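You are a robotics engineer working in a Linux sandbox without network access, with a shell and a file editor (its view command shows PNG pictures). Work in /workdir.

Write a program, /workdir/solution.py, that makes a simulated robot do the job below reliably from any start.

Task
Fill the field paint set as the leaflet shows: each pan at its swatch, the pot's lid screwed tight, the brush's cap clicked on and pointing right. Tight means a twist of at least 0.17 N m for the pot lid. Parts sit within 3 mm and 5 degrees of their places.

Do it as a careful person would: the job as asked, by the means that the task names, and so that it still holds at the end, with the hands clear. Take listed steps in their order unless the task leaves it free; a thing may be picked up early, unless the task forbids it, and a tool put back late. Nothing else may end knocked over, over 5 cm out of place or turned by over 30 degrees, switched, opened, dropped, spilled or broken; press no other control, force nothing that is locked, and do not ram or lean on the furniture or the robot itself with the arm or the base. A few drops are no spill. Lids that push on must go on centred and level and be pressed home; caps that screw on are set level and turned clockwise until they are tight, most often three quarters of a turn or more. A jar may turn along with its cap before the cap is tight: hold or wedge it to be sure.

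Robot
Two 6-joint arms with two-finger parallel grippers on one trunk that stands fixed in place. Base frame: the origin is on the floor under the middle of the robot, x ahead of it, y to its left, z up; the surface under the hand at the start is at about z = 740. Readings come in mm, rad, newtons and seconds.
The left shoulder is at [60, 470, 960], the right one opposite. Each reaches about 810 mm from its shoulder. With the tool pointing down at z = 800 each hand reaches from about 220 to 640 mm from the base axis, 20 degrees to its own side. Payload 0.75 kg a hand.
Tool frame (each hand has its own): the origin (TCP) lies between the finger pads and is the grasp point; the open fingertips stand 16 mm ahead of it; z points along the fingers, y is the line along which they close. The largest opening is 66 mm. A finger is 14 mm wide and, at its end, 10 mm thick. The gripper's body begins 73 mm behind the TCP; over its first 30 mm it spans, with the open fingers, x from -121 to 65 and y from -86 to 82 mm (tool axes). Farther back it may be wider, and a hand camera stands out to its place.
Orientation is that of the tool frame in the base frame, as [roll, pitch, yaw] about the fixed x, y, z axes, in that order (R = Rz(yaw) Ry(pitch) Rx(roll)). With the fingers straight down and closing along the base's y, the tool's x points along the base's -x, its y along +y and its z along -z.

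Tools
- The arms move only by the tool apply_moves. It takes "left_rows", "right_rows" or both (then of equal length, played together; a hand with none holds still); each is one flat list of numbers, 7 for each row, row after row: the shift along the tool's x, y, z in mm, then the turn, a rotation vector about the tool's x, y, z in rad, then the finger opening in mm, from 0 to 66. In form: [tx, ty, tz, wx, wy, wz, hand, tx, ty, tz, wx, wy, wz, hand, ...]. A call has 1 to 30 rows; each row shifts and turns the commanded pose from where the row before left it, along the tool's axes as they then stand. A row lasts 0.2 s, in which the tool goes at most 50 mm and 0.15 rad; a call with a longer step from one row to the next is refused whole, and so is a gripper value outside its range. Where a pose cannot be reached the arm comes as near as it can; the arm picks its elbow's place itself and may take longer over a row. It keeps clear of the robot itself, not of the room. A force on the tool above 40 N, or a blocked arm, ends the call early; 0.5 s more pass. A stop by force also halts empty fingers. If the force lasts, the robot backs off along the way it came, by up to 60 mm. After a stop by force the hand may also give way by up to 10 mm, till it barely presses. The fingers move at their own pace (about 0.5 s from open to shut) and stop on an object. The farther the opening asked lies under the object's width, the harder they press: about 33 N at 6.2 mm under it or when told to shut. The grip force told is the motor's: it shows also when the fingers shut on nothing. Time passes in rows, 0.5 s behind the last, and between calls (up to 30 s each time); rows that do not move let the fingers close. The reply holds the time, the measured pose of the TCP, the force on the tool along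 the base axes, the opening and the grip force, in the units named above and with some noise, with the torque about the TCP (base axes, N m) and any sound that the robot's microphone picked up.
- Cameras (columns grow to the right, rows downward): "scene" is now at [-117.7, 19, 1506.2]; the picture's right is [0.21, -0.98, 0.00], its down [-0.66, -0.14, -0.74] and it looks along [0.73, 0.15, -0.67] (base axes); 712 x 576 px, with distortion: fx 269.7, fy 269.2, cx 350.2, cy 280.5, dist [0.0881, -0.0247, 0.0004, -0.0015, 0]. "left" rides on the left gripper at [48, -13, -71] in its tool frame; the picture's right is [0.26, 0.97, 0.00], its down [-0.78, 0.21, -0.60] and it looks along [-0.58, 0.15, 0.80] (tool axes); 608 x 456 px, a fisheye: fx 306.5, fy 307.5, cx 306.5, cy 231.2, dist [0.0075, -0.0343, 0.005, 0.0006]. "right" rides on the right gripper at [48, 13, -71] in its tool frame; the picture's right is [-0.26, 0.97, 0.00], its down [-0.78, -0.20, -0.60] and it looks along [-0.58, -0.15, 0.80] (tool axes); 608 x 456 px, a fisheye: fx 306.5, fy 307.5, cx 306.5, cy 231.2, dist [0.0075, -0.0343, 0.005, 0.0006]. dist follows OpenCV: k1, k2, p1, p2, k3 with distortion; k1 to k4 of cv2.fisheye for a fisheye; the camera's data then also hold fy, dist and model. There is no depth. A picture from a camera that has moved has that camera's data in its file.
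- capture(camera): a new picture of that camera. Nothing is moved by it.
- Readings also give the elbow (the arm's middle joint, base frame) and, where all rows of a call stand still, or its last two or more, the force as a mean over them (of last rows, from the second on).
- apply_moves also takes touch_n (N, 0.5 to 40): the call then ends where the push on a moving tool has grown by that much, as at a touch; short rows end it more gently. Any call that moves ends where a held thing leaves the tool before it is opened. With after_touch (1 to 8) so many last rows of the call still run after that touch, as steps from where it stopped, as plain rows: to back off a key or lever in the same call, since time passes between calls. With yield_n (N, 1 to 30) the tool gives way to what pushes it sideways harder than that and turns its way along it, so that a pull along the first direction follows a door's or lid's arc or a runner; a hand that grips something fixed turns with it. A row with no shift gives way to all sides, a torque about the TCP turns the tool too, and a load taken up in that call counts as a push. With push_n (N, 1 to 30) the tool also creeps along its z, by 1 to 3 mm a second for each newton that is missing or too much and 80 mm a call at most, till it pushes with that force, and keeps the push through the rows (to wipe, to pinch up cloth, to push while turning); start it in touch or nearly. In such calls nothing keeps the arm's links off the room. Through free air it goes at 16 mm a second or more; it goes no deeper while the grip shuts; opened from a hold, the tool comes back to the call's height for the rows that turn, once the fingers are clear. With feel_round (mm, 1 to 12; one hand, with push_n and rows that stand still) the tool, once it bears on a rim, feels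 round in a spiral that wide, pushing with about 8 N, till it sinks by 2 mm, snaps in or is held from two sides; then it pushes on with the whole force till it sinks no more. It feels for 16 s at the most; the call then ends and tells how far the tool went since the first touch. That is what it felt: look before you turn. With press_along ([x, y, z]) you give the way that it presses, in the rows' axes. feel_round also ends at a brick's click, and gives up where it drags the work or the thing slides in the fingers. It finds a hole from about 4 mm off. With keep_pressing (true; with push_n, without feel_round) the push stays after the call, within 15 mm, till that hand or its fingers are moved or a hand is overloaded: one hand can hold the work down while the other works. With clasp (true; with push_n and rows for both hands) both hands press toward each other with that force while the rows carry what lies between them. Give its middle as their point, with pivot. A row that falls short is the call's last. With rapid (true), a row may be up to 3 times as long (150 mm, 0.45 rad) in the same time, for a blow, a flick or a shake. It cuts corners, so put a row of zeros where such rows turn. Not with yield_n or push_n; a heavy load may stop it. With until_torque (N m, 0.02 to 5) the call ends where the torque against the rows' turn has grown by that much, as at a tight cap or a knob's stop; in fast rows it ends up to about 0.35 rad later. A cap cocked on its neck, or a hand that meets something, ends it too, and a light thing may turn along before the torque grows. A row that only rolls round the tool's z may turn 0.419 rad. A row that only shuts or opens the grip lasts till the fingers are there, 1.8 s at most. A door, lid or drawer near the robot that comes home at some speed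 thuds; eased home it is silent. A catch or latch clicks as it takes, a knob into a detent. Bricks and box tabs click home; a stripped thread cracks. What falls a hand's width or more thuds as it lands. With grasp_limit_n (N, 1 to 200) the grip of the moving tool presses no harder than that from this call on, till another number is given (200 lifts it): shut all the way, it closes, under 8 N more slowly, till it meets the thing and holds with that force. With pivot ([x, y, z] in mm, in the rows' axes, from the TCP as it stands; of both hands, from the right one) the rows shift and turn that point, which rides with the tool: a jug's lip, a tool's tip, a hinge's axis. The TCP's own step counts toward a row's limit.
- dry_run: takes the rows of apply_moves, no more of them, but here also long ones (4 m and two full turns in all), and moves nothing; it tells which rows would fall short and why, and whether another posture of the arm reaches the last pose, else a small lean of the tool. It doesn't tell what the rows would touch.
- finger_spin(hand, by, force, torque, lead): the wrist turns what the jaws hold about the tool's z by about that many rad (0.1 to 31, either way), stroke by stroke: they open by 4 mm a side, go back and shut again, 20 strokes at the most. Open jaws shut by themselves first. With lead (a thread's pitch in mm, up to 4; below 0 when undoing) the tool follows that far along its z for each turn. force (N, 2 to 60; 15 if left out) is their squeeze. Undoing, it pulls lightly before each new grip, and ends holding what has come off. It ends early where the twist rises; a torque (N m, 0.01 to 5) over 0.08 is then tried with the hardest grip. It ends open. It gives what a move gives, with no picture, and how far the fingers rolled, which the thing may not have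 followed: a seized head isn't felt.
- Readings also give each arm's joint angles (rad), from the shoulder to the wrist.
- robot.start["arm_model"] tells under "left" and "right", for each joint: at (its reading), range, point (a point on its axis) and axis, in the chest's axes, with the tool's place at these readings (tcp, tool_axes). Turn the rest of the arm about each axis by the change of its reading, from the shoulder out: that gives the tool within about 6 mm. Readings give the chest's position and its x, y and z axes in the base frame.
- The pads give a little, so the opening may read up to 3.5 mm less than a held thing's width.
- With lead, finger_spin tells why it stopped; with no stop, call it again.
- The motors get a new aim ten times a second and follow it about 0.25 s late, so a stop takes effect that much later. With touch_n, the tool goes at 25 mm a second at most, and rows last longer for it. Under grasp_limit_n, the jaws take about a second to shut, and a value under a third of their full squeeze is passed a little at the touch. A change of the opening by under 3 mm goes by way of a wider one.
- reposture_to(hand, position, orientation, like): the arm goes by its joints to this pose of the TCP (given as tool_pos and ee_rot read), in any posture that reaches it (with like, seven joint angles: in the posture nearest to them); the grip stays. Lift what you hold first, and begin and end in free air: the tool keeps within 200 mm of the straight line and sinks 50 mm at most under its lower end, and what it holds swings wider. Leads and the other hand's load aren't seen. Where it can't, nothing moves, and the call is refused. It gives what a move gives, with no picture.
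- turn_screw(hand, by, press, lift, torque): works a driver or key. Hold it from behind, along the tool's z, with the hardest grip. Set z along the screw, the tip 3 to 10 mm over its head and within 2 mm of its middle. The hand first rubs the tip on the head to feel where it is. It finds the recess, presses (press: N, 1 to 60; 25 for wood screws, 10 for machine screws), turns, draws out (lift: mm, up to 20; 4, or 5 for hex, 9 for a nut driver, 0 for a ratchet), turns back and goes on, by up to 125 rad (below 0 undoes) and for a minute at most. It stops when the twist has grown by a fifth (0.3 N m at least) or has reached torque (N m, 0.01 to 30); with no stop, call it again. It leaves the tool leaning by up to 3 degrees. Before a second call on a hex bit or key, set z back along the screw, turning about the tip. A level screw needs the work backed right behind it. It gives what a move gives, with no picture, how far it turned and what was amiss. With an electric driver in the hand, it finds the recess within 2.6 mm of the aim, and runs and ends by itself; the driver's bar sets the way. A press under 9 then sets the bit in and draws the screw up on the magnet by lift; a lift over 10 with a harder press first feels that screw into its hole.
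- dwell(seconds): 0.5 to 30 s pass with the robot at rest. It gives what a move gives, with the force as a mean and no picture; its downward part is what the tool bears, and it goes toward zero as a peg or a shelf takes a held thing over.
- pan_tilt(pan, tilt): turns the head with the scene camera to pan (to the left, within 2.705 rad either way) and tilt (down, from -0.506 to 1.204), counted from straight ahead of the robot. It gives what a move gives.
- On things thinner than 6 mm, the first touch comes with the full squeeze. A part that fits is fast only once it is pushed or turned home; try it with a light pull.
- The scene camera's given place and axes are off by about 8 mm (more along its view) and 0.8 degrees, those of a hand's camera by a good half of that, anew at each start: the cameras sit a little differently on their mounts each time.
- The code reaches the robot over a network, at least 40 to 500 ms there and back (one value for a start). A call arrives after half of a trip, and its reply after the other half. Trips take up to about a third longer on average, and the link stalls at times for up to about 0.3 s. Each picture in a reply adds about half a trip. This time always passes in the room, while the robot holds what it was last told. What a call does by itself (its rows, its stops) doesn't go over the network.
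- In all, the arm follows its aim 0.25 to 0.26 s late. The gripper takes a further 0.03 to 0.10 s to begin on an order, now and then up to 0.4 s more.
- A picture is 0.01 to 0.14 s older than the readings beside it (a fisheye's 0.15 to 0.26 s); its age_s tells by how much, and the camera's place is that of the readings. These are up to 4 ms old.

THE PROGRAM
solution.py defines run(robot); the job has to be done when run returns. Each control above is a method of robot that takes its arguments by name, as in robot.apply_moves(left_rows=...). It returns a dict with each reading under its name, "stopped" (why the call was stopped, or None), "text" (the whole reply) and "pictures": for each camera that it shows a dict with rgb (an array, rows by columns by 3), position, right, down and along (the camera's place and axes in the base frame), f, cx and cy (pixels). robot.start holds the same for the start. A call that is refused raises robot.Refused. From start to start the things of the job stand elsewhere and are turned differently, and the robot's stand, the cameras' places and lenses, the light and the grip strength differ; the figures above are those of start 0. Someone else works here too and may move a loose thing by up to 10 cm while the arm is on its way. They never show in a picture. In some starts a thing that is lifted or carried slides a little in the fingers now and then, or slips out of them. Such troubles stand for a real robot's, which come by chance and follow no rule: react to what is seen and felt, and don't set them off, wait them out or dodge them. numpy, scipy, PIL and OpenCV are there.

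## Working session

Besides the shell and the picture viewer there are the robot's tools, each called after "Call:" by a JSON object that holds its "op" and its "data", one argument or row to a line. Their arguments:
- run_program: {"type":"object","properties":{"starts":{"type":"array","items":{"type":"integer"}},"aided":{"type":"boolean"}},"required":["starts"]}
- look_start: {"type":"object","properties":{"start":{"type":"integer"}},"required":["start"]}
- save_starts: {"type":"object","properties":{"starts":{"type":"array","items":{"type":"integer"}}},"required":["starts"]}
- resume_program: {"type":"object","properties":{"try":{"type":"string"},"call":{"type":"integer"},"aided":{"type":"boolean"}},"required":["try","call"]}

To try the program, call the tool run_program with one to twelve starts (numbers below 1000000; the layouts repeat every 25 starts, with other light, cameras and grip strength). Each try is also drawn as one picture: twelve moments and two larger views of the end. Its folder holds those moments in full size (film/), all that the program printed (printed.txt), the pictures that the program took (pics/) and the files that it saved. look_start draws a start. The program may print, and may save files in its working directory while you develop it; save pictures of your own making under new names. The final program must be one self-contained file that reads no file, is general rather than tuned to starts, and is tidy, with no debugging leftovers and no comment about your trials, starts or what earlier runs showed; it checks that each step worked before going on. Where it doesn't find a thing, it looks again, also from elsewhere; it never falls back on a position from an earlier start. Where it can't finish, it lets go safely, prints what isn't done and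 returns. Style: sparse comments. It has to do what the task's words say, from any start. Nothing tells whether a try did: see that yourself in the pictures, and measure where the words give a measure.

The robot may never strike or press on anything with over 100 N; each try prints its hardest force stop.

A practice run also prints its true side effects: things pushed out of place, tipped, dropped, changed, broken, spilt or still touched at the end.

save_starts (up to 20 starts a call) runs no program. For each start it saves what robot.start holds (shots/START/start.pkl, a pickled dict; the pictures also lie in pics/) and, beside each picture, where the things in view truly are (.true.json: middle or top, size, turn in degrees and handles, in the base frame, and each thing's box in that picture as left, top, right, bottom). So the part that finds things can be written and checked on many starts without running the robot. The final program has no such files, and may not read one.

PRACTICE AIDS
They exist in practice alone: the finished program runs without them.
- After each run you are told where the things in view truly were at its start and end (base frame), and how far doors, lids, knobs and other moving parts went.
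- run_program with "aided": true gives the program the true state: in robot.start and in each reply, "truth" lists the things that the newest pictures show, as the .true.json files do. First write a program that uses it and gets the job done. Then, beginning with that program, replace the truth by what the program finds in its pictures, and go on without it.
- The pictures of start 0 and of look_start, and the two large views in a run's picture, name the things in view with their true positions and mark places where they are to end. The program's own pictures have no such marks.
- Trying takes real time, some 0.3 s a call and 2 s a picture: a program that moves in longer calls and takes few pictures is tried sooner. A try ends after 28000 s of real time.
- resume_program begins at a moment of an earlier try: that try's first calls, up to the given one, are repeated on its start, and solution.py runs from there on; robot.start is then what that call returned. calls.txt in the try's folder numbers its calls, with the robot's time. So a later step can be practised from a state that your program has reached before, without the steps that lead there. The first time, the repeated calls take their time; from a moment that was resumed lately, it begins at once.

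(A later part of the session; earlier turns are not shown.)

View /workdir/runs/038_start320/film.png

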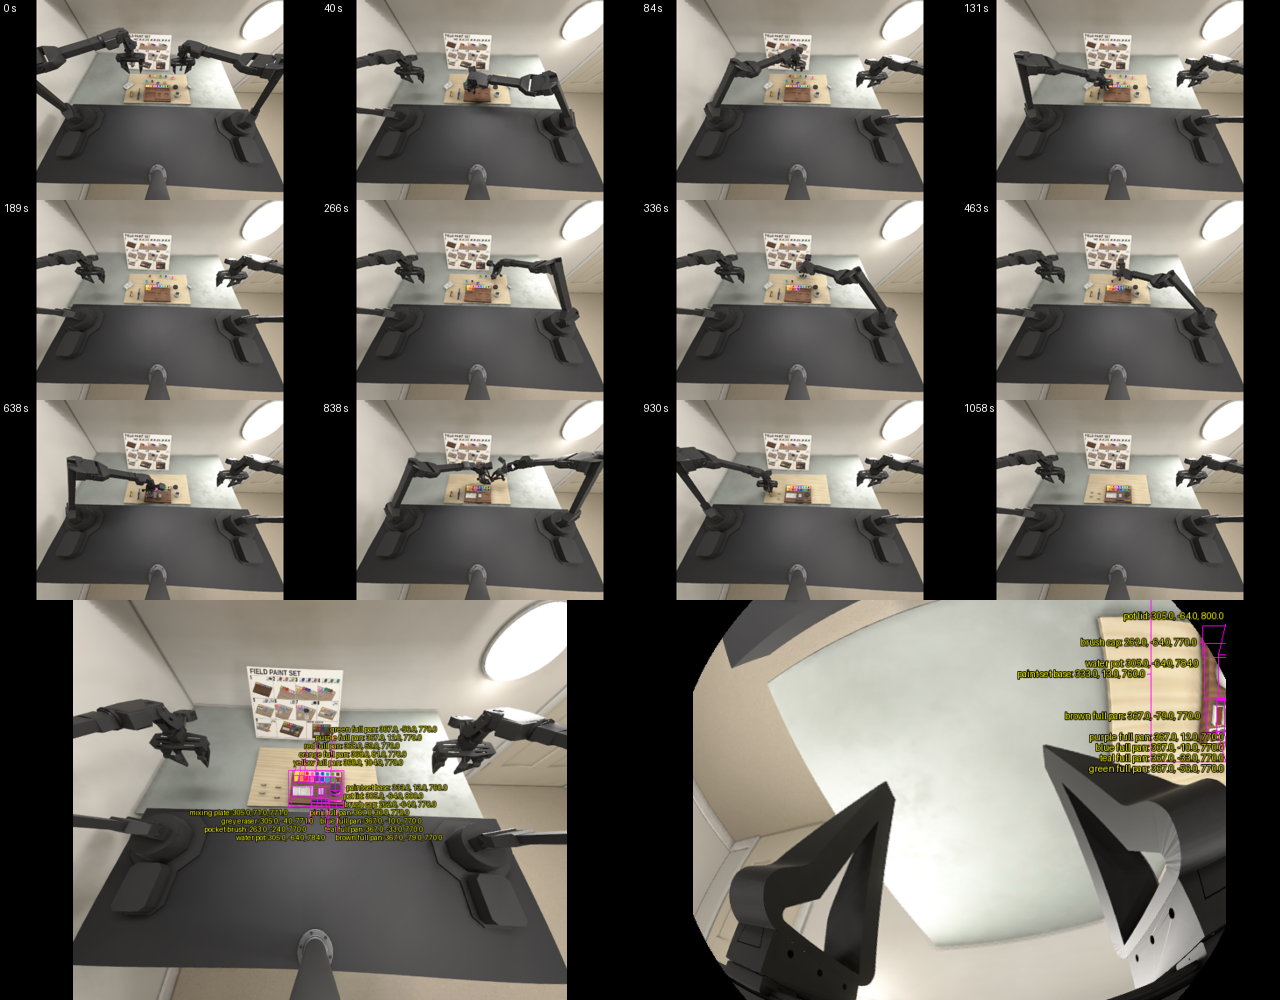

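Call:
{"op": "run_program", "data": {
  "starts": [309,310,311,312,313,314,315,316,317,318,321,322]
}}

```text
start 309: the program ran to its end; ended at 1067 s after 460 calls; force stops 0; side effects: none; picture: runs/039_start309/film.png
truly, at the start (base frame, mm): paint set base middle [340.0, -71.0, 760.0], turned -89.0 degrees; yellow full pan middle [535.0, -42.0, 757.0], turned -80.0 degrees; orange full pan middle [471.0, -108.0, 757.0], turned 92.0 degrees; red full pan middle [534.0, 10.0, 757.0], turned -103.0 degrees; pink full pan middle [472.0, -173.0, 757.0], turned -85.0 degrees; purple full pan middle [470.0, -69.0, 757.0], turned -103.0 degrees; blue full pan middle [512.0, -216.0, 757.0], turned -172.0 degrees; teal full pan middle [468.0, 35.0, 757.0], turned -80.0 degrees; green full pan middle [536.0, -94.0, 757.0], turned -85.0 degrees; brown full pan middle [469.0, -17.0, 757.0], turned -85.0 degrees; mixing plate middle [559.0, 171.0, 758.0], turned -38.0 degrees; grey eraser middle [479.0, -311.0, 758.0], turned 14.0 degrees; water pot middle [345.0, -275.0, 771.0], turned 45.0 degrees; pocket brush middle [325.0, 88.0, 765.0], turned -89.0 degrees; pot lid middle [409.0, -270.0, 757.0], turned -89.0 degrees; brush cap middle [318.0, 153.0, 765.0], turned -89.0 degrees
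truly, at the end (base frame, mm): paint set base middle [347.0, -71.0, 760.0], turned -86.0 degrees; yellow full pan middle [374.0, 24.0, 770.0], turned -86.0 degrees; orange full pan middle [376.0, 1.0, 770.0], turned 94.0 degrees; red full pan middle [378.0, -22.0, 770.0], turned -86.0 degrees; pink full pan middle [379.0, -46.0, 770.0], turned -86.0 degrees; purple full pan middle [381.0, -68.0, 770.0], turned -86.0 degrees; blue full pan middle [382.0, -91.0, 770.0], turned -86.0 degrees; teal full pan middle [384.0, -114.0, 770.0], turned -86.0 degrees; green full pan middle [386.0, -137.0, 770.0], turned -86.0 degrees; brown full pan middle [387.0, -160.0, 770.0], turned -86.0 degrees; mixing plate middle [315.0, -15.0, 771.0], turned -86.0 degrees; grey eraser middle [321.0, -89.0, 771.0], turned 94.0 degrees; water pot middle [325.0, -148.0, 784.0], turned -38.0 degrees; pocket brush middle [280.0, -113.0, 770.0], turned -176.0 degrees; pot lid middle [325.0, -148.0, 800.0], turned 10.0 degrees; brush cap middle [283.0, -152.0, 770.0], turned -176.0 degrees
The paint set is filled.

start 310: the program ran to its end; ended at 5873 s after 2185 calls; force stops 0; side effects: none; picture: runs/039_start310/film.png
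truly, at the start (base frame, mm): paint set base middle [388.0, -30.0, 760.0], turned -88.0 degrees; yellow full pan middle [582.0, 2.0, 757.0], turned -79.0 degrees; orange full pan middle [504.0, -80.0, 757.0], turned 158.0 degrees; red full pan middle [566.0, 77.0, 757.0], turned 177.0 degrees; pink full pan middle [521.0, -130.0, 757.0], turned -84.0 degrees; purple full pan middle [533.0, -31.0, 757.0], turned -78.0 degrees; blue full pan middle [572.0, -161.0, 757.0], turned 169.0 degrees; teal full pan middle [515.0, 78.0, 757.0], turned -79.0 degrees; green full pan middle [603.0, -49.0, 757.0], turned -31.0 degrees; brown full pan middle [517.0, 26.0, 757.0], turned -84.0 degrees; mixing plate middle [401.0, 261.0, 756.0], turned 36.0 degrees; grey eraser middle [533.0, -220.0, 758.0], turned -22.0 degrees; water pot middle [375.0, -265.0, 771.0], turned 104.0 degrees; pocket brush middle [372.0, 129.0, 765.0], turned -88.0 degrees; pot lid middle [448.0, -186.0, 757.0], turned -164.0 degrees; brush cap middle [364.0, 194.0, 765.0], turned -88.0 degrees
truly, at the end (base frame, mm): paint set base middle [386.0, -18.0, 760.0], turned -87.0 degrees; yellow full pan middle [415.0, 75.0, 770.0], turned -88.0 degrees; orange full pan middle [417.0, 52.0, 770.0], turned -87.0 degrees; red full pan middle [418.0, 29.0, 770.0], turned 93.0 degrees; pink full pan middle [419.0, 6.0, 770.0], turned 93.0 degrees; purple full pan middle [420.0, -16.0, 770.0], turned -87.0 degrees; blue full pan middle [421.0, -40.0, 770.0], turned -87.0 degrees; teal full pan middle [422.0, -63.0, 770.0], turned -87.0 degrees; green full pan middle [423.0, -86.0, 770.0], turned -87.0 degrees; brown full pan middle [424.0, -108.0, 770.0], turned -87.0 degrees; mixing plate middle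 [369.0, 168.0, 767.0], turned 4.0 degrees; grey eraser middle [359.0, -36.0, 771.0], turned 93.0 degrees; water pot middle [362.0, -95.0, 784.0], turned -3.0 degrees; pocket brush middle [317.0, -63.0, 770.0], turned -178.0 degrees; pot lid middle [362.0, -95.0, 800.0], turned -19.0 degrees; brush cap middle [364.0, 194.0, 765.0], turned -88.0 degrees
Not done: the mixing plate is not in its place. the fingers did not get down beside the mixing plate
Not done: the cap is not in its place. no way was found to bring the cap to its place

start 311: the program ran to its end; ended at 1222 s after 545 calls; force stops 0; side effects: none; picture: runs/039_start311/film.png
truly, at the start (base frame, mm): paint set base middle [390.0, -10.0, 760.0], turned -90.0 degrees; yellow full pan middle [585.0, 16.0, 757.0], turned -81.0 degrees; orange full pan middle [506.0, -75.0, 757.0], turned -17.0 degrees; red full pan middle [578.0, 116.0, 757.0], turned -71.0 degrees; pink full pan middle [521.0, -165.0, 757.0], turned 31.0 degrees; purple full pan middle [526.0, -20.0, 757.0], turned -47.0 degrees; blue full pan middle [561.0, -106.0, 757.0], turned -70.0 degrees; teal full pan middle [520.0, 94.0, 757.0], turned -81.0 degrees; green full pan middle [585.0, -36.0, 757.0], turned -86.0 degrees; brown full pan middle [513.0, 31.0, 757.0], turned -152.0 degrees; mixing plate middle [335.0, 303.0, 754.0], turned 129.0 degrees; grey eraser middle [302.0, -229.0, 758.0], turned -84.0 degrees; water pot middle [371.0, -194.0, 771.0], turned -93.0 degrees; pocket brush middle [378.0, 149.0, 765.0], turned -90.0 degrees; pot lid middle [434.0, -257.0, 757.0], turned -158.0 degrees; brush cap middle [372.0, 214.0, 765.0], turned -90.0 degrees
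truly, at the end (base frame, mm): paint set base middle [386.0, 5.0, 760.0], turned -88.0 degrees; yellow full pan middle [417.0, 98.0, 770.0], turned -88.0 degrees; orange full pan middle [418.0, 75.0, 770.0], turned -88.0 degrees; red full pan middle [419.0, 52.0, 770.0], turned -88.0 degrees; pink full pan middle [420.0, 29.0, 770.0], turned 92.0 degrees; purple full pan middle [421.0, 6.0, 770.0], turned -88.0 degrees; blue full pan middle [422.0, -17.0, 770.0], turned -88.0 degrees; teal full pan middle [423.0, -39.0, 770.0], turned -88.0 degrees; green full pan middle [423.0, -63.0, 770.0], turned 92.0 degrees; brown full pan middle [425.0, -85.0, 770.0], turned -88.0 degrees; mixing plate middle [356.0, 62.0, 771.0], turned 92.0 degrees; grey eraser middle [359.0, -13.0, 771.0], turned -88.0 degrees; water pot middle [362.0, -72.0, 784.0], turned 137.0 degrees; pocket brush middle [317.0, -36.0, 770.0], turned -177.0 degrees; pot lid middle [362.0, -72.0, 800.0], turned -97.0 degrees; brush cap middle [319.0, -75.0, 770.0], turned -177.0 degrees
The paint set is filled.

start 312: the program ran to its end; ended at 1051 s after 469 calls; force stops 0; side effects: none; picture: runs/039_start312/film.png
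truly, at the start (base frame, mm): paint set base middle [340.0, -60.0, 760.0], turned -90.0 degrees; yellow full pan middle [535.0, -34.0, 757.0], turned -81.0 degrees; orange full pan middle [470.0, -112.0, 757.0], turned -81.0 degrees; red full pan middle [535.0, 18.0, 757.0], turned -104.0 degrees; pink full pan middle [515.0, -195.0, 757.0], turned 83.0 degrees; purple full pan middle [470.0, -60.0, 757.0], turned -104.0 degrees; blue full pan middle [535.0, -138.0, 757.0], turned -104.0 degrees; teal full pan middle [470.0, 44.0, 757.0], turned -81.0 degrees; green full pan middle [535.0, -86.0, 757.0], turned -86.0 degrees; brown full pan middle [470.0, -8.0, 757.0], turned -86.0 degrees; mixing plate middle [557.0, 131.0, 758.0], turned -83.0 degrees; grey eraser middle [464.0, -181.0, 758.0], turned 148.0 degrees; water pot middle [241.0, -249.0, 771.0], turned 14.0 degrees; pocket brush middle [328.0, 99.0, 765.0], turned -90.0 degrees; pot lid middle [443.0, -302.0, 757.0], turned -49.0 degrees; brush cap middle [322.0, 164.0, 765.0], turned -90.0 degrees
truly, at the end (base frame, mm): paint set base middle [335.0, -53.0, 760.0], turned -89.0 degrees; yellow full pan middle [367.0, 40.0, 770.0], turned -89.0 degrees; orange full pan middle [368.0, 17.0, 770.0], turned -89.0 degrees; red full pan middle [368.0, -6.0, 770.0], turned -89.0 degrees; pink full pan middle [368.0, -29.0, 770.0], turned 91.0 degrees; purple full pan middle [369.0, -52.0, 770.0], turned -89.0 degrees; blue full pan middle [369.0, -75.0, 770.0], turned -89.0 degrees; teal full pan middle [370.0, -98.0, 770.0], turned -89.0 degrees; green full pan middle [370.0, -121.0, 770.0], turned -89.0 degrees; brown full pan middle [371.0, -144.0, 770.0], turned -89.0 degrees; mixing plate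 middle [306.0, 5.0, 771.0], turned -89.0 degrees; grey eraser middle [307.0, -70.0, 771.0], turned 91.0 degrees; water pot middle [308.0, -129.0, 784.0], turned -123.0 degrees; pocket brush middle [265.0, -91.0, 770.0], turned -179.0 degrees; pot lid middle [308.0, -129.0, 800.0], turned -4.0 degrees; brush cap middle [266.0, -131.0, 770.0], turned -179.0 degrees
The paint set is filled.

start 313: the program ran to its end; ended at 1194 s after 570 calls; force stops 0; side effects: none; picture: runs/039_start313/film.png
truly, at the start (base frame, mm): paint set base middle [340.0, -60.0, 760.0], turned -90.0 degrees; yellow full pan middle [519.0, -36.0, 757.0], turned -75.0 degrees; orange full pan middle [470.0, -112.0, 757.0], turned -81.0 degrees; red full pan middle [545.0, 16.0, 757.0], turned -24.0 degrees; pink full pan middle [470.0, -164.0, 757.0], turned -86.0 degrees; purple full pan middle [470.0, -60.0, 757.0], turned -104.0 degrees; blue full pan middle [499.0, -213.0, 757.0], turned 56.0 degrees; teal full pan middle [470.0, 44.0, 757.0], turned -81.0 degrees; green full pan middle [535.0, -86.0, 757.0], turned -86.0 degrees; brown full pan middle [470.0, -8.0, 757.0], turned -86.0 degrees; mixing plate middle [411.0, 168.0, 758.0], turned -45.0 degrees; grey eraser middle [521.0, -361.0, 747.0], turned 172.0 degrees; water pot middle [347.0, -272.0, 771.0], turned 81.0 degrees; pocket brush middle [328.0, 99.0, 765.0], turned -90.0 degrees; pot lid middle [455.0, -286.0, 757.0], turned -106.0 degrees; brush cap middle [322.0, 164.0, 765.0], turned -90.0 degrees
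truly, at the end (base frame, mm): paint set base middle [337.0, -52.0, 760.0], turned -89.0 degrees; yellow full pan middle [370.0, 41.0, 770.0], turned -89.0 degrees; orange full pan middle [370.0, 18.0, 770.0], turned -89.0 degrees; red full pan middle [371.0, -5.0, 770.0], turned -89.0 degrees; pink full pan middle [371.0, -28.0, 770.0], turned -89.0 degrees; purple full pan middle [371.0, -51.0, 770.0], turned -89.0 degrees; blue full pan middle [371.0, -74.0, 770.0], turned 91.0 degrees; teal full pan middle [371.0, -97.0, 770.0], turned -89.0 degrees; green full pan middle [372.0, -120.0, 770.0], turned -89.0 degrees; brown full pan middle [373.0, -143.0, 770.0], turned -89.0 degrees; mixing plate middle [307.0, 6.0, 771.0], turned -89.0 degrees; grey eraser middle [309.0, -69.0, 771.0], turned 90.0 degrees; water pot middle [310.0, -128.0, 784.0], turned -30.0 degrees; pocket brush middle [267.0, -90.0, 770.0], turned -179.0 degrees; pot lid middle [310.0, -128.0, 800.0], turned -27.0 degrees; brush cap middle [268.0, -130.0, 770.0], turned 1.0 degrees
The paint set is filled.

start 314: the program ran to its end; ended at 1000 s after 479 calls; force stops 0; side effects: none; picture: runs/039_start314/film.png
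truly, at the start (base frame, mm): paint set base middle [381.0, -5.0, 760.0], turned -92.0 degrees; yellow full pan middle [573.0, 60.0, 757.0], turned -36.0 degrees; orange full pan middle [494.0, -108.0, 757.0], turned -142.0 degrees; red full pan middle [577.0, 123.0, 757.0], turned -169.0 degrees; pink full pan middle [547.0, -167.0, 757.0], turned 158.0 degrees; purple full pan middle [511.0, -10.0, 757.0], turned -106.0 degrees; blue full pan middle [569.0, -108.0, 757.0], turned 112.0 degrees; teal full pan middle [515.0, 94.0, 757.0], turned -83.0 degrees; green full pan middle [574.0, 17.0, 757.0], turned 80.0 degrees; brown full pan middle [513.0, 42.0, 757.0], turned -88.0 degrees; mixing plate middle [505.0, 265.0, 758.0], turned 163.0 degrees; grey eraser middle [524.0, -225.0, 758.0], turned -77.0 degrees; water pot middle [312.0, -222.0, 771.0], turned -2.0 degrees; pocket brush middle [375.0, 155.0, 765.0], turned -92.0 degrees; pot lid middle [407.0, -248.0, 757.0], turned 13.0 degrees; brush cap middle [372.0, 220.0, 765.0], turned -92.0 degrees
truly, at the end (base frame, mm): paint set base middle [378.0, 3.0, 760.0], turned -92.0 degrees; yellow full pan middle [415.0, 94.0, 770.0], turned 88.0 degrees; orange full pan middle [415.0, 71.0, 770.0], turned -92.0 degrees; red full pan middle [414.0, 48.0, 770.0], turned -92.0 degrees; pink full pan middle [413.0, 25.0, 770.0], turned -92.0 degrees; purple full pan middle [412.0, 2.0, 770.0], turned -92.0 degrees; blue full pan middle [412.0, -21.0, 770.0], turned 88.0 degrees; teal full pan middle [411.0, -44.0, 770.0], turned -92.0 degrees; green full pan middle [410.0, -67.0, 770.0], turned 88.0 degrees; brown full pan middle [409.0, -90.0, 770.0], turned -92.0 degrees; mixing plate middle [353.0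, 62.0, 771.0], turned 88.0 degrees; grey eraser middle [350.0, -13.0, 771.0], turned -91.0 degrees; water pot middle [348.0, -72.0, 784.0], turned -109.0 degrees; pocket brush middle [306.0, -32.0, 770.0], turned 178.0 degrees; pot lid middle [348.0, -72.0, 800.0], turned 91.0 degrees; brush cap middle [305.0, -71.0, 770.0], turned 178.0 degrees
The paint set is filled.

start 315: the program ran to its end; ended at 1196 s after 504 calls; force stops 0; side effects: none; picture: runs/039_start315/film.png
truly, at the start (base frame, mm): paint set base middle [391.0, -34.0, 760.0], turned -94.0 degrees; yellow full pan middle [605.0, -40.0, 757.0], turned -159.0 degrees; orange full pan middle [516.0, -95.0, 757.0], turned -85.0 degrees; red full pan middle [591.0, 30.0, 757.0], turned -108.0 degrees; pink full pan middle [513.0, -147.0, 757.0], turned -90.0 degrees; purple full pan middle [533.0, -42.0, 757.0], turned -149.0 degrees; blue full pan middle [554.0, -186.0, 757.0], turned 153.0 degrees; teal full pan middle [528.0, 61.0, 757.0], turned -85.0 degrees; green full pan middle [564.0, -131.0, 757.0], turned 106.0 degrees; brown full pan middle [524.0, 9.0, 757.0], turned -90.0 degrees; mixing plate middle [562.0, 228.0, 758.0], turned 90.0 degrees; grey eraser middle [438.0, -334.0, 752.0], turned 100.0 degrees; water pot middle [394.0, -191.0, 771.0], turned -168.0 degrees; pocket brush middle [390.0, 126.0, 765.0], turned -94.0 degrees; pot lid middle [473.0, -200.0, 757.0], turned 82.0 degrees; brush cap middle [389.0, 191.0, 765.0], turned -94.0 degrees
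truly, at the end (base frame, mm): paint set base middle [389.0, -36.0, 760.0], turned -94.0 degrees; yellow full pan middle [429.0, 53.0, 770.0], turned -94.0 degrees; orange full pan middle [428.0, 30.0, 770.0], turned -94.0 degrees; red full pan middle [426.0, 7.0, 770.0], turned -94.0 degrees; pink full pan middle [425.0, -16.0, 770.0], turned -94.0 degrees; purple full pan middle [423.0, -39.0, 770.0], turned -94.0 degrees; blue full pan middle [421.0, -62.0, 770.0], turned -94.0 degrees; teal full pan middle [420.0, -85.0, 770.0], turned -94.0 degrees; green full pan middle [418.0, -108.0, 770.0], turned 86.0 degrees; brown full pan middle [417.0, -131.0, 770.0], turned -94.0 degrees; mixing plate middle [365.0, 24.0, 771.0], turned 86.0 degrees; grey eraser middle [360.0, -51.0, 771.0], turned 86.0 degrees; water pot middle [356.0, -111.0, 784.0], turned 44.0 degrees; pocket brush middle [316.0, -69.0, 770.0], turned 176.0 degrees; pot lid middle [356.0, -111.0, 800.0], turned 119.0 degrees; brush cap middle [313.0, -108.0, 770.0], turned 176.0 degrees
The paint set is filled.

start 316: the program ran to its end; ended at 972 s after 465 calls; force stops 0; side effects: none; picture: runs/039_start316/film.png
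truly, at the start (base frame, mm): paint set base middle [390.0, -10.0, 760.0], turned -90.0 degrees; yellow full pan middle [585.0, 16.0, 757.0], turned -81.0 degrees; orange full pan middle [514.0, -91.0, 757.0], turned -160.0 degrees; red full pan middle [585.0, 68.0, 757.0], turned -104.0 degrees; pink full pan middle [550.0, -144.0, 757.0], turned -165.0 degrees; purple full pan middle [520.0, -10.0, 757.0], turned -104.0 degrees; blue full pan middle [593.0, -194.0, 757.0], turned -22.0 degrees; teal full pan middle [506.0, 78.0, 757.0], turned -91.0 degrees; green full pan middle [572.0, -77.0, 757.0], turned -152.0 degrees; brown full pan middle [520.0, 42.0, 757.0], turned -86.0 degrees; mixing plate middle [452.0, 261.0, 758.0], turned 110.0 degrees; grey eraser middle [283.0, -223.0, 755.0], turned 107.0 degrees; water pot middle [347.0, -252.0, 771.0], turned 85.0 degrees; pocket brush middle [378.0, 149.0, 765.0], turned -90.0 degrees; pot lid middle [461.0, -259.0, 757.0], turned 118.0 degrees; brush cap middle [372.0, 214.0, 765.0], turned -90.0 degrees
truly, at the end (base frame, mm): paint set base middle [390.0, -4.0, 760.0], turned -89.0 degrees; yellow full pan middle [421.0, 89.0, 770.0], turned 91.0 degrees; orange full pan middle [422.0, 65.0, 770.0], turned -89.0 degrees; red full pan middle [422.0, 43.0, 770.0], turned 91.0 degrees; pink full pan middle [423.0, 20.0, 770.0], turned -89.0 degrees; purple full pan middle [423.0, -4.0, 770.0], turned -89.0 degrees; blue full pan middle [424.0, -26.0, 770.0], turned 91.0 degrees; teal full pan middle [425.0, -49.0, 770.0], turned -89.0 degrees; green full pan middle [425.0, -72.0, 770.0], turned -89.0 degrees; brown full pan middle [426.0, -95.0, 770.0], turned -89.0 degrees; mixing plate middle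 [361.0, 53.0, 771.0], turned 91.0 degrees; grey eraser middle [362.0, -22.0, 771.0], turned 91.0 degrees; water pot middle [364.0, -81.0, 784.0], turned -16.0 degrees; pocket brush middle [320.0, -43.0, 770.0], turned -178.0 degrees; pot lid middle [364.0, -81.0, 800.0], turned -151.0 degrees; brush cap middle [321.0, -83.0, 770.0], turned -178.0 degrees
The paint set is filled.

start 317: the program ran to its end; ended at 1207 s after 579 calls; force stops 0; side effects: none; picture: runs/039_start317/film.png
truly, at the start (base frame, mm): paint set base middle [387.0, -16.0, 760.0], turned -89.0 degrees; yellow full pan middle [582.0, 14.0, 757.0], turned -80.0 degrees; orange full pan middle [518.0, -65.0, 757.0], turned -80.0 degrees; red full pan middle [608.0, 92.0, 757.0], turned -96.0 degrees; pink full pan middle [539.0, -114.0, 757.0], turned 31.0 degrees; purple full pan middle [517.0, -13.0, 757.0], turned -103.0 degrees; blue full pan middle [558.0, -163.0, 757.0], turned -38.0 degrees; teal full pan middle [515.0, 91.0, 757.0], turned -80.0 degrees; green full pan middle [586.0, -77.0, 757.0], turned -115.0 degrees; brown full pan middle [516.0, 39.0, 757.0], turned -85.0 degrees; mixing plate middle [584.0, 262.0, 758.0], turned 65.0 degrees; grey eraser middle [377.0, -216.0, 758.0], turned -161.0 degrees; water pot middle [305.0, -197.0, 771.0], turned -159.0 degrees; pocket brush middle [372.0, 144.0, 765.0], turned -89.0 degrees; pot lid middle [441.0, -262.0, 757.0], turned -159.0 degrees; brush cap middle [365.0, 208.0, 765.0], turned -89.0 degrees
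truly, at the end (base frame, mm): paint set base middle [382.0, -13.0, 760.0], turned -89.0 degrees; yellow full pan middle [415.0, 57.0, 770.0], turned -90.0 degrees; orange full pan middle [518.0, -65.0, 757.0], turned -80.0 degrees; red full pan middle [415.0, 33.0, 770.0], turned 91.0 degrees; pink full pan middle [415.0, 10.0, 770.0], turned 91.0 degrees; purple full pan middle [415.0, -13.0, 770.0], turned -89.0 degrees; blue full pan middle [416.0, -36.0, 770.0], turned 91.0 degrees; teal full pan middle [416.0, -59.0, 770.0], turned -89.0 degrees; green full pan middle [416.0, -82.0, 770.0], turned -89.0 degrees; brown full pan middle [416.0, -104.0, 770.0], turned -89.0 degrees; mixing plate middle [353.0, 44.0, 771.0], turned -89.0 degrees; grey eraser middle [354.0, -30.0, 771.0], turned -89.0 degrees; water pot middle [355.0, -89.0, 784.0], turned 121.0 degrees; pocket brush middle [312.0, -51.0, 770.0], turned -179.0 degrees; pot lid middle [355.0, -89.0, 800.0], turned -51.0 degrees; brush cap middle [312.0, -90.0, 770.0], turned -179.0 degrees
Not done: the yellow pan is not in its place.

start 318: the program ran to its end; ended at 3809 s after 1686 calls; force stops 0; side effects: none; picture: runs/039_start318/film.png
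truly, at the start (base frame, mm): paint set base middle [391.0, -15.0, 760.0], turned -93.0 degrees; yellow full pan middle [587.0, 2.0, 757.0], turned -84.0 degrees; orange full pan middle [528.0, -131.0, 757.0], turned -43.0 degrees; red full pan middle [604.0, 85.0, 757.0], turned -66.0 degrees; pink full pan middle [514.0, -185.0, 757.0], turned -15.0 degrees; purple full pan middle [539.0, -27.0, 757.0], turned -98.0 degrees; blue full pan middle [576.0, -172.0, 757.0], turned -97.0 degrees; teal full pan middle [538.0, 107.0, 757.0], turned -74.0 degrees; green full pan middle [601.0, -108.0, 757.0], turned -136.0 degrees; brown full pan middle [523.0, 31.0, 757.0], turned -89.0 degrees; mixing plate middle [560.0, 282.0, 754.0], turned -54.0 degrees; grey eraser middle [600.0, -227.0, 758.0], turned 174.0 degrees; water pot middle [363.0, -236.0, 771.0], turned 64.0 degrees; pocket brush middle [386.0, 145.0, 765.0], turned -93.0 degrees; pot lid middle [464.0, -232.0, 757.0], turned 0.0 degrees; brush cap middle [384.0, 210.0, 765.0], turned -93.0 degrees
truly, at the end (base frame, mm): paint set base middle [389.0, -6.0, 760.0], turned -92.0 degrees; yellow full pan middle [568.0, 67.0, 757.0], turned 64.0 degrees; orange full pan middle [426.0, 62.0, 770.0], turned 88.0 degrees; red full pan middle [426.0, 39.0, 770.0], turned -92.0 degrees; pink full pan middle [424.0, 16.0, 770.0], turned 88.0 degrees; purple full pan middle [424.0, -7.0, 770.0], turned -92.0 degrees; blue full pan middle [423.0, -30.0, 770.0], turned -92.0 degrees; teal full pan middle [422.0, -53.0, 770.0], turned -92.0 degrees; green full pan middle [421.0, -76.0, 770.0], turned -92.0 degrees; brown full pan middle [420.0, -99.0, 770.0], turned -92.0 degrees; mixing plate middle [363.0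, 54.0, 771.0], turned -92.0 degrees; grey eraser middle [361.0, -21.0, 771.0], turned -92.0 degrees; water pot middle [358.0, -81.0, 784.0], turned -77.0 degrees; pocket brush middle [317.0, -40.0, 770.0], turned 178.0 degrees; pot lid middle [358.0, -81.0, 800.0], turned 40.0 degrees; brush cap middle [315.0, -80.0, 770.0], turned 178.0 degrees
Not done: the yellow pan is not in its place. the yellow pan was not found

start 321: the program ran to its end; ended at 1108 s after 463 calls; force stops 0; side effects: none; picture: runs/039_start321/film.png
truly, at the start (base frame, mm): paint set base middle [374.0, -57.0, 760.0], turned -91.0 degrees; yellow full pan middle [570.0, -34.0, 757.0], turned -82.0 degrees; orange full pan middle [503.0, -111.0, 757.0], turned -82.0 degrees; red full pan middle [570.0, 18.0, 757.0], turned -105.0 degrees; pink full pan middle [480.0, -236.0, 757.0], turned 94.0 degrees; purple full pan middle [504.0, -59.0, 757.0], turned -105.0 degrees; blue full pan middle [554.0, -170.0, 757.0], turned -55.0 degrees; teal full pan middle [501.0, 76.0, 757.0], turned -32.0 degrees; green full pan middle [559.0, -115.0, 757.0], turned 115.0 degrees; brown full pan middle [505.0, -7.0, 757.0], turned -87.0 degrees; mixing plate middle [329.0, 261.0, 753.0], turned -126.0 degrees; grey eraser middle [602.0, -166.0, 758.0], turned 165.0 degrees; water pot middle [353.0, -275.0, 771.0], turned -170.0 degrees; pocket brush middle [365.0, 102.0, 765.0], turned -91.0 degrees; pot lid middle [442.0, -302.0, 757.0], turned 72.0 degrees; brush cap middle [359.0, 167.0, 765.0], turned -91.0 degrees
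truly, at the end (base frame, mm): paint set base middle [375.0, -51.0, 760.0], turned -87.0 degrees; yellow full pan middle [406.0, 42.0, 770.0], turned -88.0 degrees; orange full pan middle [407.0, 19.0, 770.0], turned -87.0 degrees; red full pan middle [407.0, -4.0, 770.0], turned -88.0 degrees; pink full pan middle [408.0, -27.0, 770.0], turned 93.0 degrees; purple full pan middle [409.0, -50.0, 770.0], turned -87.0 degrees; blue full pan middle [410.0, -73.0, 770.0], turned 93.0 degrees; teal full pan middle [411.0, -95.0, 770.0], turned -87.0 degrees; green full pan middle [412.0, -119.0, 770.0], turned 93.0 degrees; brown full pan middle [413.0, -142.0, 770.0], turned -87.0 degrees; mixing plate middle [345.0, 6.0, 771.0], turned 93.0 degrees; grey eraser middle [348.0, -70.0, 771.0], turned 92.0 degrees; water pot middle [351.0, -128.0, 784.0], turned 90.0 degrees; pocket brush middle [306.0, -92.0, 770.0], turned -177.0 degrees; pot lid middle [351.0, -128.0, 800.0], turned 158.0 degrees; brush cap middle [308.0, -131.0, 770.0], turned -177.0 degrees
The paint set is filled.

start 322: the program ran to its end; ended at 1116 s after 497 calls; force stops 0; side effects: none; picture: runs/039_start322/film.png
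truly, at the start (base frame, mm): paint set base middle [385.0, -24.0, 760.0], turned -90.0 degrees; yellow full pan middle [609.0, -48.0, 757.0], turned -164.0 degrees; orange full pan middle [515.0, -76.0, 757.0], turned -81.0 degrees; red full pan middle [580.0, 54.0, 757.0], turned -104.0 degrees; pink full pan middle [505.0, -172.0, 757.0], turned 61.0 degrees; purple full pan middle [504.0, -16.0, 757.0], turned -83.0 degrees; blue full pan middle [581.0, -201.0, 757.0], turned 179.0 degrees; teal full pan middle [515.0, 80.0, 757.0], turned -81.0 degrees; green full pan middle [601.0, -97.0, 757.0], turned -83.0 degrees; brown full pan middle [515.0, 28.0, 757.0], turned -86.0 degrees; mixing plate middle [495.0, 248.0, 758.0], turned -141.0 degrees; grey eraser middle [611.0, -301.0, 758.0], turned -43.0 degrees; water pot middle [302.0, -225.0, 771.0], turned -71.0 degrees; pocket brush middle [373.0, 136.0, 765.0], turned -90.0 degrees; pot lid middle [450.0, -224.0, 757.0], turned -90.0 degrees; brush cap middle [367.0, 201.0, 765.0], turned -90.0 degrees
truly, at the end (base frame, mm): paint set base middle [380.0, -9.0, 760.0], turned -89.0 degrees; yellow full pan middle [412.0, 83.0, 770.0], turned -89.0 degrees; orange full pan middle [413.0, 60.0, 770.0], turned -89.0 degrees; red full pan middle [413.0, 37.0, 770.0], turned 91.0 degrees; pink full pan middle [413.0, 14.0, 770.0], turned 91.0 degrees; purple full pan middle [413.0, -9.0, 770.0], turned -89.0 degrees; blue full pan middle [414.0, -32.0, 770.0], turned -89.0 degrees; teal full pan middle [414.0, -54.0, 770.0], turned -89.0 degrees; green full pan middle [415.0, -77.0, 770.0], turned -89.0 degrees; brown full pan middle [415.0, -100.0, 770.0], turned -89.0 degrees; mixing plate middle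 [351.0, 49.0, 771.0], turned 91.0 degrees; grey eraser middle [352.0, -26.0, 771.0], turned 90.0 degrees; water pot middle [353.0, -85.0, 784.0], turned -160.0 degrees; pocket brush middle [310.0, -47.0, 770.0], turned -179.0 degrees; pot lid middle [353.0, -85.0, 800.0], turned 4.0 degrees; brush cap middle [310.0, -87.0, 770.0], turned -179.0 degrees
The paint set is filled.
```

```bash
cd /workdir/dev; sed -n '/^class Pan(/,/^class Pot(/p' src/e_things.py; sed -n 1,156p src/b_view.py
```

```text
class Pan(Thing):
    size = np.array([19.0, 30.0, 13.0])
    faint, clarity, skews = 12.0, 0.87, SKEWS

    def __init__(self, colour):
        self.name, self.colour = f'{colour} pan', colour
        lack = 1.1 - cv2.cvtColor(np.float32([[(HUES[colour], 0.85, 0.85)]]), cv2.COLOR_HSV2RGB)[0, 0]
        self.marks = rectangle(0, 0, 6.5, 17.05, 28.05, lack / lack.sum(), step=1.5)
        super().__init__()

    def ways(self, scene):
        """Toward a filled neighbour, so that the raised side hangs over an empty slot."""
        after = scene.pans[scene.pans.index(self) + 1:][:1]
        return WAYS[2:] if after and after[0].placed else WAYS[:2]

    def awkwardness(self, grips):
        return super().awkwardness(grips) + 4 * (self.widths(grips) < 25)

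    def edges(self, eye):
        return self.marks

    def fit_in_hand(self, view, held):
        """Blur makes the paint look smaller and so farther off: the distance counts only after a plain slide."""
        fit = super().fit_in_hand(view, held)
        ray, back = unit(fit.pose[:3, 3] - view.eye), (view.hand @ held - fit.pose)[:3, 3]
        if norm(np.cross(ray, back)) < 2.2:
            fit.pose = shifted(fit.pose, ray * (back @ ray))
        return fit

    def guesses(self, view, base):
        for guess in oblongs(view, view.paints[self.colour], self.size):
            below = view.on_level(view.project(carry(guess, (0, 0, 6.5))), BASE_Z)
            if norm(carry(base, SWATCHES) - below, axis=1).min() > 7:
                yield guess


class Eraser(Thing):
    name, size = 'eraser', np.array([24.0, 35.8, 14.0])
    clarity, skews, rise = 0.63, SKEWS, 4.0
    tilts = [(0.42, 0), (-0.42, 0), (0, 0.42), (0, -0.42)]

    def edges(self, eye):
        top = rectangle(0, 0, 6.1, *(self.size[:2] - 0.2), DARKER, step=2, trim=2.5)
        near = (np.cross(top[:, 3:6], UP) * unit(eye - top[:, :3])).sum(1) > 0.08
        return np.vstack([outline(corners(self.size - 4), eye, 2), top[near]])

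    def guesses(self, view, base):
        """Grey patches that are smooth within an edge."""
        smooth = np.log(cv2.GaussianBlur(view.image, (0, 0), 1.0) + 8)
        slope = norm([cv2.Sobel(smooth, -1, *order, scale=1 / 8) for order in ((1, 0), (0, 1))], axis=(0, 3))
        grey, found = np.ptp(smooth, axis=-1) < 0.4, []
        for limit in (0.012, 0.018, 0.027, 0.04, 0.06):
            for guess in oblongs(view, grey & (slope < limit), self.size):
                if view.covers(guess[:3, 3]) and all(apart(guess, other) > 3 for other in found):
                    found.append(guess)
        return found

    def looks_right(self, view, pose):
        _, saturation, value = colours_at(view, pose, x=(-6, 0, 6), y=(-11, -4, 4, 11), z=[7])
        colours = [np.log(sample(view.image, view.project(carry(pose, ring(0, 0, 7, radius)[:, :3]))) + 8)
                   for radius in (7, 30)]
        blueness = [np.median(colour[:, 2] - colour[:, 1]) for colour in colours]
        return np.median(saturation) < 0.28 and value.std() < 0.07 * value.mean() and blueness[0] > blueness[1] + 0.035


class Plate(Thing):
    name, size = 'mixing plate', np.array([85.0, 48.0, 14.0])
    tilts = [(0.15, 0), (-0.15, 0), (0, 0.15), (0, -0.15)]
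    headings, skews, rise = (0, np.pi), SKEWS[1:3], 4.0
    marks = np.vstack([rectangle(0, 0, 7, 79.1, 42.3, BRIGHTER, trim=5)]
                      + [line((x + 1.4 * side, -21 * side, 3.9), (x + 1.4 * side, 21 * side, 3.9), DARKER, trim=3)
                         for x in (-14, 14) for side in (1, -1)])
    shell = (corners((76.5, 39.5, 0))[::2, None] + drum((5.7, 3), (-5.7, 2.1))[::3]).reshape(-1, 3)
    feature = staticmethod(ridges)

    def edges(self, eye):
        return np.vstack([self.marks, outline(self.shell, eye, 1.3, step=3)])

    @staticmethod
    def pattern(x, y):
        whole = (abs(x) < 44) & (abs(y) < 25.5)
        return contrast(whole & ((abs(x) > 38) | (abs(y) > 19.5) | (abs(abs(x) - 14) < 3)), whole)


class Pot(Thing):


# ---------------------------------------------------------------- pictures and edge fitting

ANY, BRIGHTER, DARKER = np.zeros(3), np.full(3, 1 / 3), np.full(3, -1 / 3)


class View:
    """A hand camera's fisheye picture with the camera's pose."""

    def __init__(self, picture, pose):
        self.image = picture['rgb'].astype(np.float32)
        self.focal = np.array([picture['f'], picture['fy']])
        self.centre = np.array([picture['cx'], picture['cy']])
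        self.dist = np.r_[picture['dist'][::-1], 1]
        self.pose = pose
        lit = np.zeros(self.image.shape[:2], np.uint8)
        cv2.fillConvexPoly(lit, cv2.convexHull(cv2.findNonZero((self.image.max(2) > 25).astype(np.uint8))), 1)
        self.free = self.lit = cv2.erode(lit, np.ones((9, 9)), borderValue=0)

    @property
    def eye(self):
        return self.pose[:3, 3]

    @cached_property
    def brightness(self):
        return np.percentile(self.image.max(2)[self.free > 0], 80) / 255

    @cached_property
    def paints(self):
        return paint_masks(self.image)

    def project(self, points):
        local = (np.asarray(points, float) - self.eye) @ self.pose[:3, :3]
        radius = np.hypot(local[..., 0], local[..., 1]) + 1e-9
        angle = np.minimum(np.arctan2(radius, local[..., 2]), 1.5)
        scale = angle * np.polyval(self.dist, angle ** 2) / radius
        return local[..., :2] * scale[..., None] * self.focal + self.centre

    def rays(self, pixels):
        plane = (np.asarray(pixels, float) - self.centre) / self.focal
        angle = radius = norm(plane, axis=-1, keepdims=True)
        for _ in range(8):
            angle = radius / np.polyval(self.dist, angle ** 2)
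        return np.concatenate([unit(plane) * np.sin(angle), np.cos(angle)], -1) @ self.pose[:3, :3].T

    def on_level(self, pixels, z):
        rays = self.rays(pixels)
        return self.eye + rays * (z - self.eye[2]) / np.minimum(rays[..., 2:], -0.02)

    def covers(self, points):
        """Whether points lie in the working field and are seen from near and from above."""
        points = np.atleast_2d(points)
        back = self.eye - points
        within = np.all([(points[..., i] > low) & (points[..., i] < high) for i, (low, high) in enumerate(FIELD)], 0)
        return (within & (norm(back, axis=-1) < 310) & (unit(back)[..., 2] > 0.5)
                & (sample(self.lit, self.project(points), cv2.INTER_NEAREST) > 0))

    def shows(self, points):
        """Whether a thing at each of these points would be in clear view."""
        around = points[:, None] + ring(0, 0, 0, 32, count=8)[:, :3]
        return (self.covers(points) & (norm(points - self.eye, axis=1) < 280)
                & (sample(self.free, self.project(around), cv2.INTER_NEAREST) > 0).all(1))

    def without(self, solids, margin=2):
        """The mask of free pixels less the outlines of these convex solids."""
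        free = self.free.copy()
        for points in solids:
            between = (points[:, None] + points[None]).reshape(-1, 3) / 2
            hull = cv2.convexHull(self.project(between).round().astype(np.int32))
            cv2.fillConvexPoly(free, hull, 0)
            cv2.polylines(free, [hull], True, 0, 2 * margin + 1)
        return free


def sample(image, pixels, mode=cv2.INTER_LINEAR):
    grid = np.asarray(pixels, np.float32)
    values = cv2.remap(image, grid.reshape(len(grid), -1, 2), None, mode)
    return values.reshape(grid.shape[:-1] + image.shape[2:])


def line(a, b, change=ANY, step=3.0, trim=1.5):
    """Edge points: place, direction, and the change of colour from the edge's left to its right."""
    a, b = np.array(a, float), np.array(b, float)
    length, way = norm(b - a), unit(b - a)
    along = np.linspace(trim, length - trim, max(2, round(length / step)))
    return np.c_[a + along[:, None] * way, np.tile(np.r_[way, change], (len(along), 1))]


def rectangle(x, y, z, width, length, change=ANY, step=3.0, trim=1.5):
    ends = [(x + a * width / 2, y + b * length / 2, z) for a, b in ((-1, -1), (1, -1), (1, 1), (-1, 1))]
    return np.vstack([line(ends[i - 1], ends[i], change, step, trim) for i in range(4)])


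def ring(x, y, z, radius, change=ANY, count=48):
    angle = np.arange(count) * 2 * np.pi / count
    cos, sin, zero = np.cos(angle), np.sin(angle), np.zeros(count)
    return np.c_[x + radius * cos, y + radius * sin, z + zero, -sin, cos, zero, np.tile(change, (count, 1))]


def outline(points, eye, rounding=0.0, change=ANY, step=2.0):
    """Edge points round a convex solid as seen from eye, with the solid on their left."""
    rays = points - eye
    ahead = unit(rays.mean(0))
    across = unit(np.cross(ahead, (0.6, 0.8, 0.01)))
    plane = rays @ np.c_[across, np.cross(across, ahead)] / (rays @ ahead)[:, None]
    ends = points[cv2.convexHull(plane.astype(np.float32), returnPoints=False)[:, 0]]
    sides = np.roll(ends, -1, 0) - ends
    starts = np.r_[0, np.cumsum(norm(sides, axis=1))]
    along = np.arange(step / 2, starts[-1], step)
    side = np.searchsorted(starts, along) - 1
    way = unit(sides[side])
    place = ends[side] + way * (along - starts[side])[:, None]
    return np.c_[place + rounding * unit(np.cross(way, eye - place)), way, np.tile(change, (len(way), 1))]


def drum(*levels, axis=2):
    """Points of a round solid with these (height, radius) pairs."""
    return np.roll(np.vstack([ring(0, 0, z, radius, count=36)[:, :3] for z, radius in levels]), axis - 2, 1)


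def edge_pixels(view, edges, pose):
    pixels = view.project(carry(pose, edges[:, :3]))
    along = unit(view.project(carry(pose, edges[:, :3] + edges[:, 3:6])) - pixels)
    return pixels, along, along[:, ::-1] * [-1, 1]


def response(steps, change):
    signed = (steps * change).sum(-1)
    return np.where(change.any(-1), signed, norm(steps, axis=-1) / np.sqrt(3))


def find_edges(view, edges, pose, reach):
    """Where the picture shows each edge point, looking up to reach pixels across it."""
    pixels, along, across = edge_pixels(view, edges, pose)
    offsets = np.arange(-reach - 1.25, reach + 1.3, 0.5)
    grid = pixels[:, None] + across[:, None] * offsets[:, None]
    profile = sum(sample(view.image, grid + along[:, None] * side) for side in (-1.5, 0, 1.5)) / 3
    steps = response(profile[:, 3:] - profile[:, :-3], edges[:, None, 6:])
    offsets = offsets[1:-4] + 0.75
    before, here, after = steps[:, :-2], steps[:, 1:-1], steps[:, 2:]
    peaks = here * ((here >= before) & (here > after))
    best = (np.minimum(peaks, 30 + peaks / 4) * np.exp(-(offsets / (reach + 1)) ** 2)).argmax(1)
    pick = np.arange(len(edges)), best
    bend = np.minimum(before[pick] - 2 * here[pick] + after[pick], -1e-6)
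    offset = offsets[best] + 0.25 * np.clip((before[pick] - after[pick]) / bend, -1, 1)
    return pixels + across * offset[:, None], across, peaks[pick]


def pose_jacobian(view, points, pose):
    """Pixels moved for a shift along, and a turn about, each of the pose's own axes."""
    pixels = view.project(carry(pose, points))
    moves = [np.tile(axis, (len(points), 1)) for axis in np.eye(3)] + [np.cross(axis, points) for axis in np.eye(3)]
    return np.stack([(view.project(carry(pose, points + move * 1e-3)) - pixels) * 1e3 for move in moves], -1)
```

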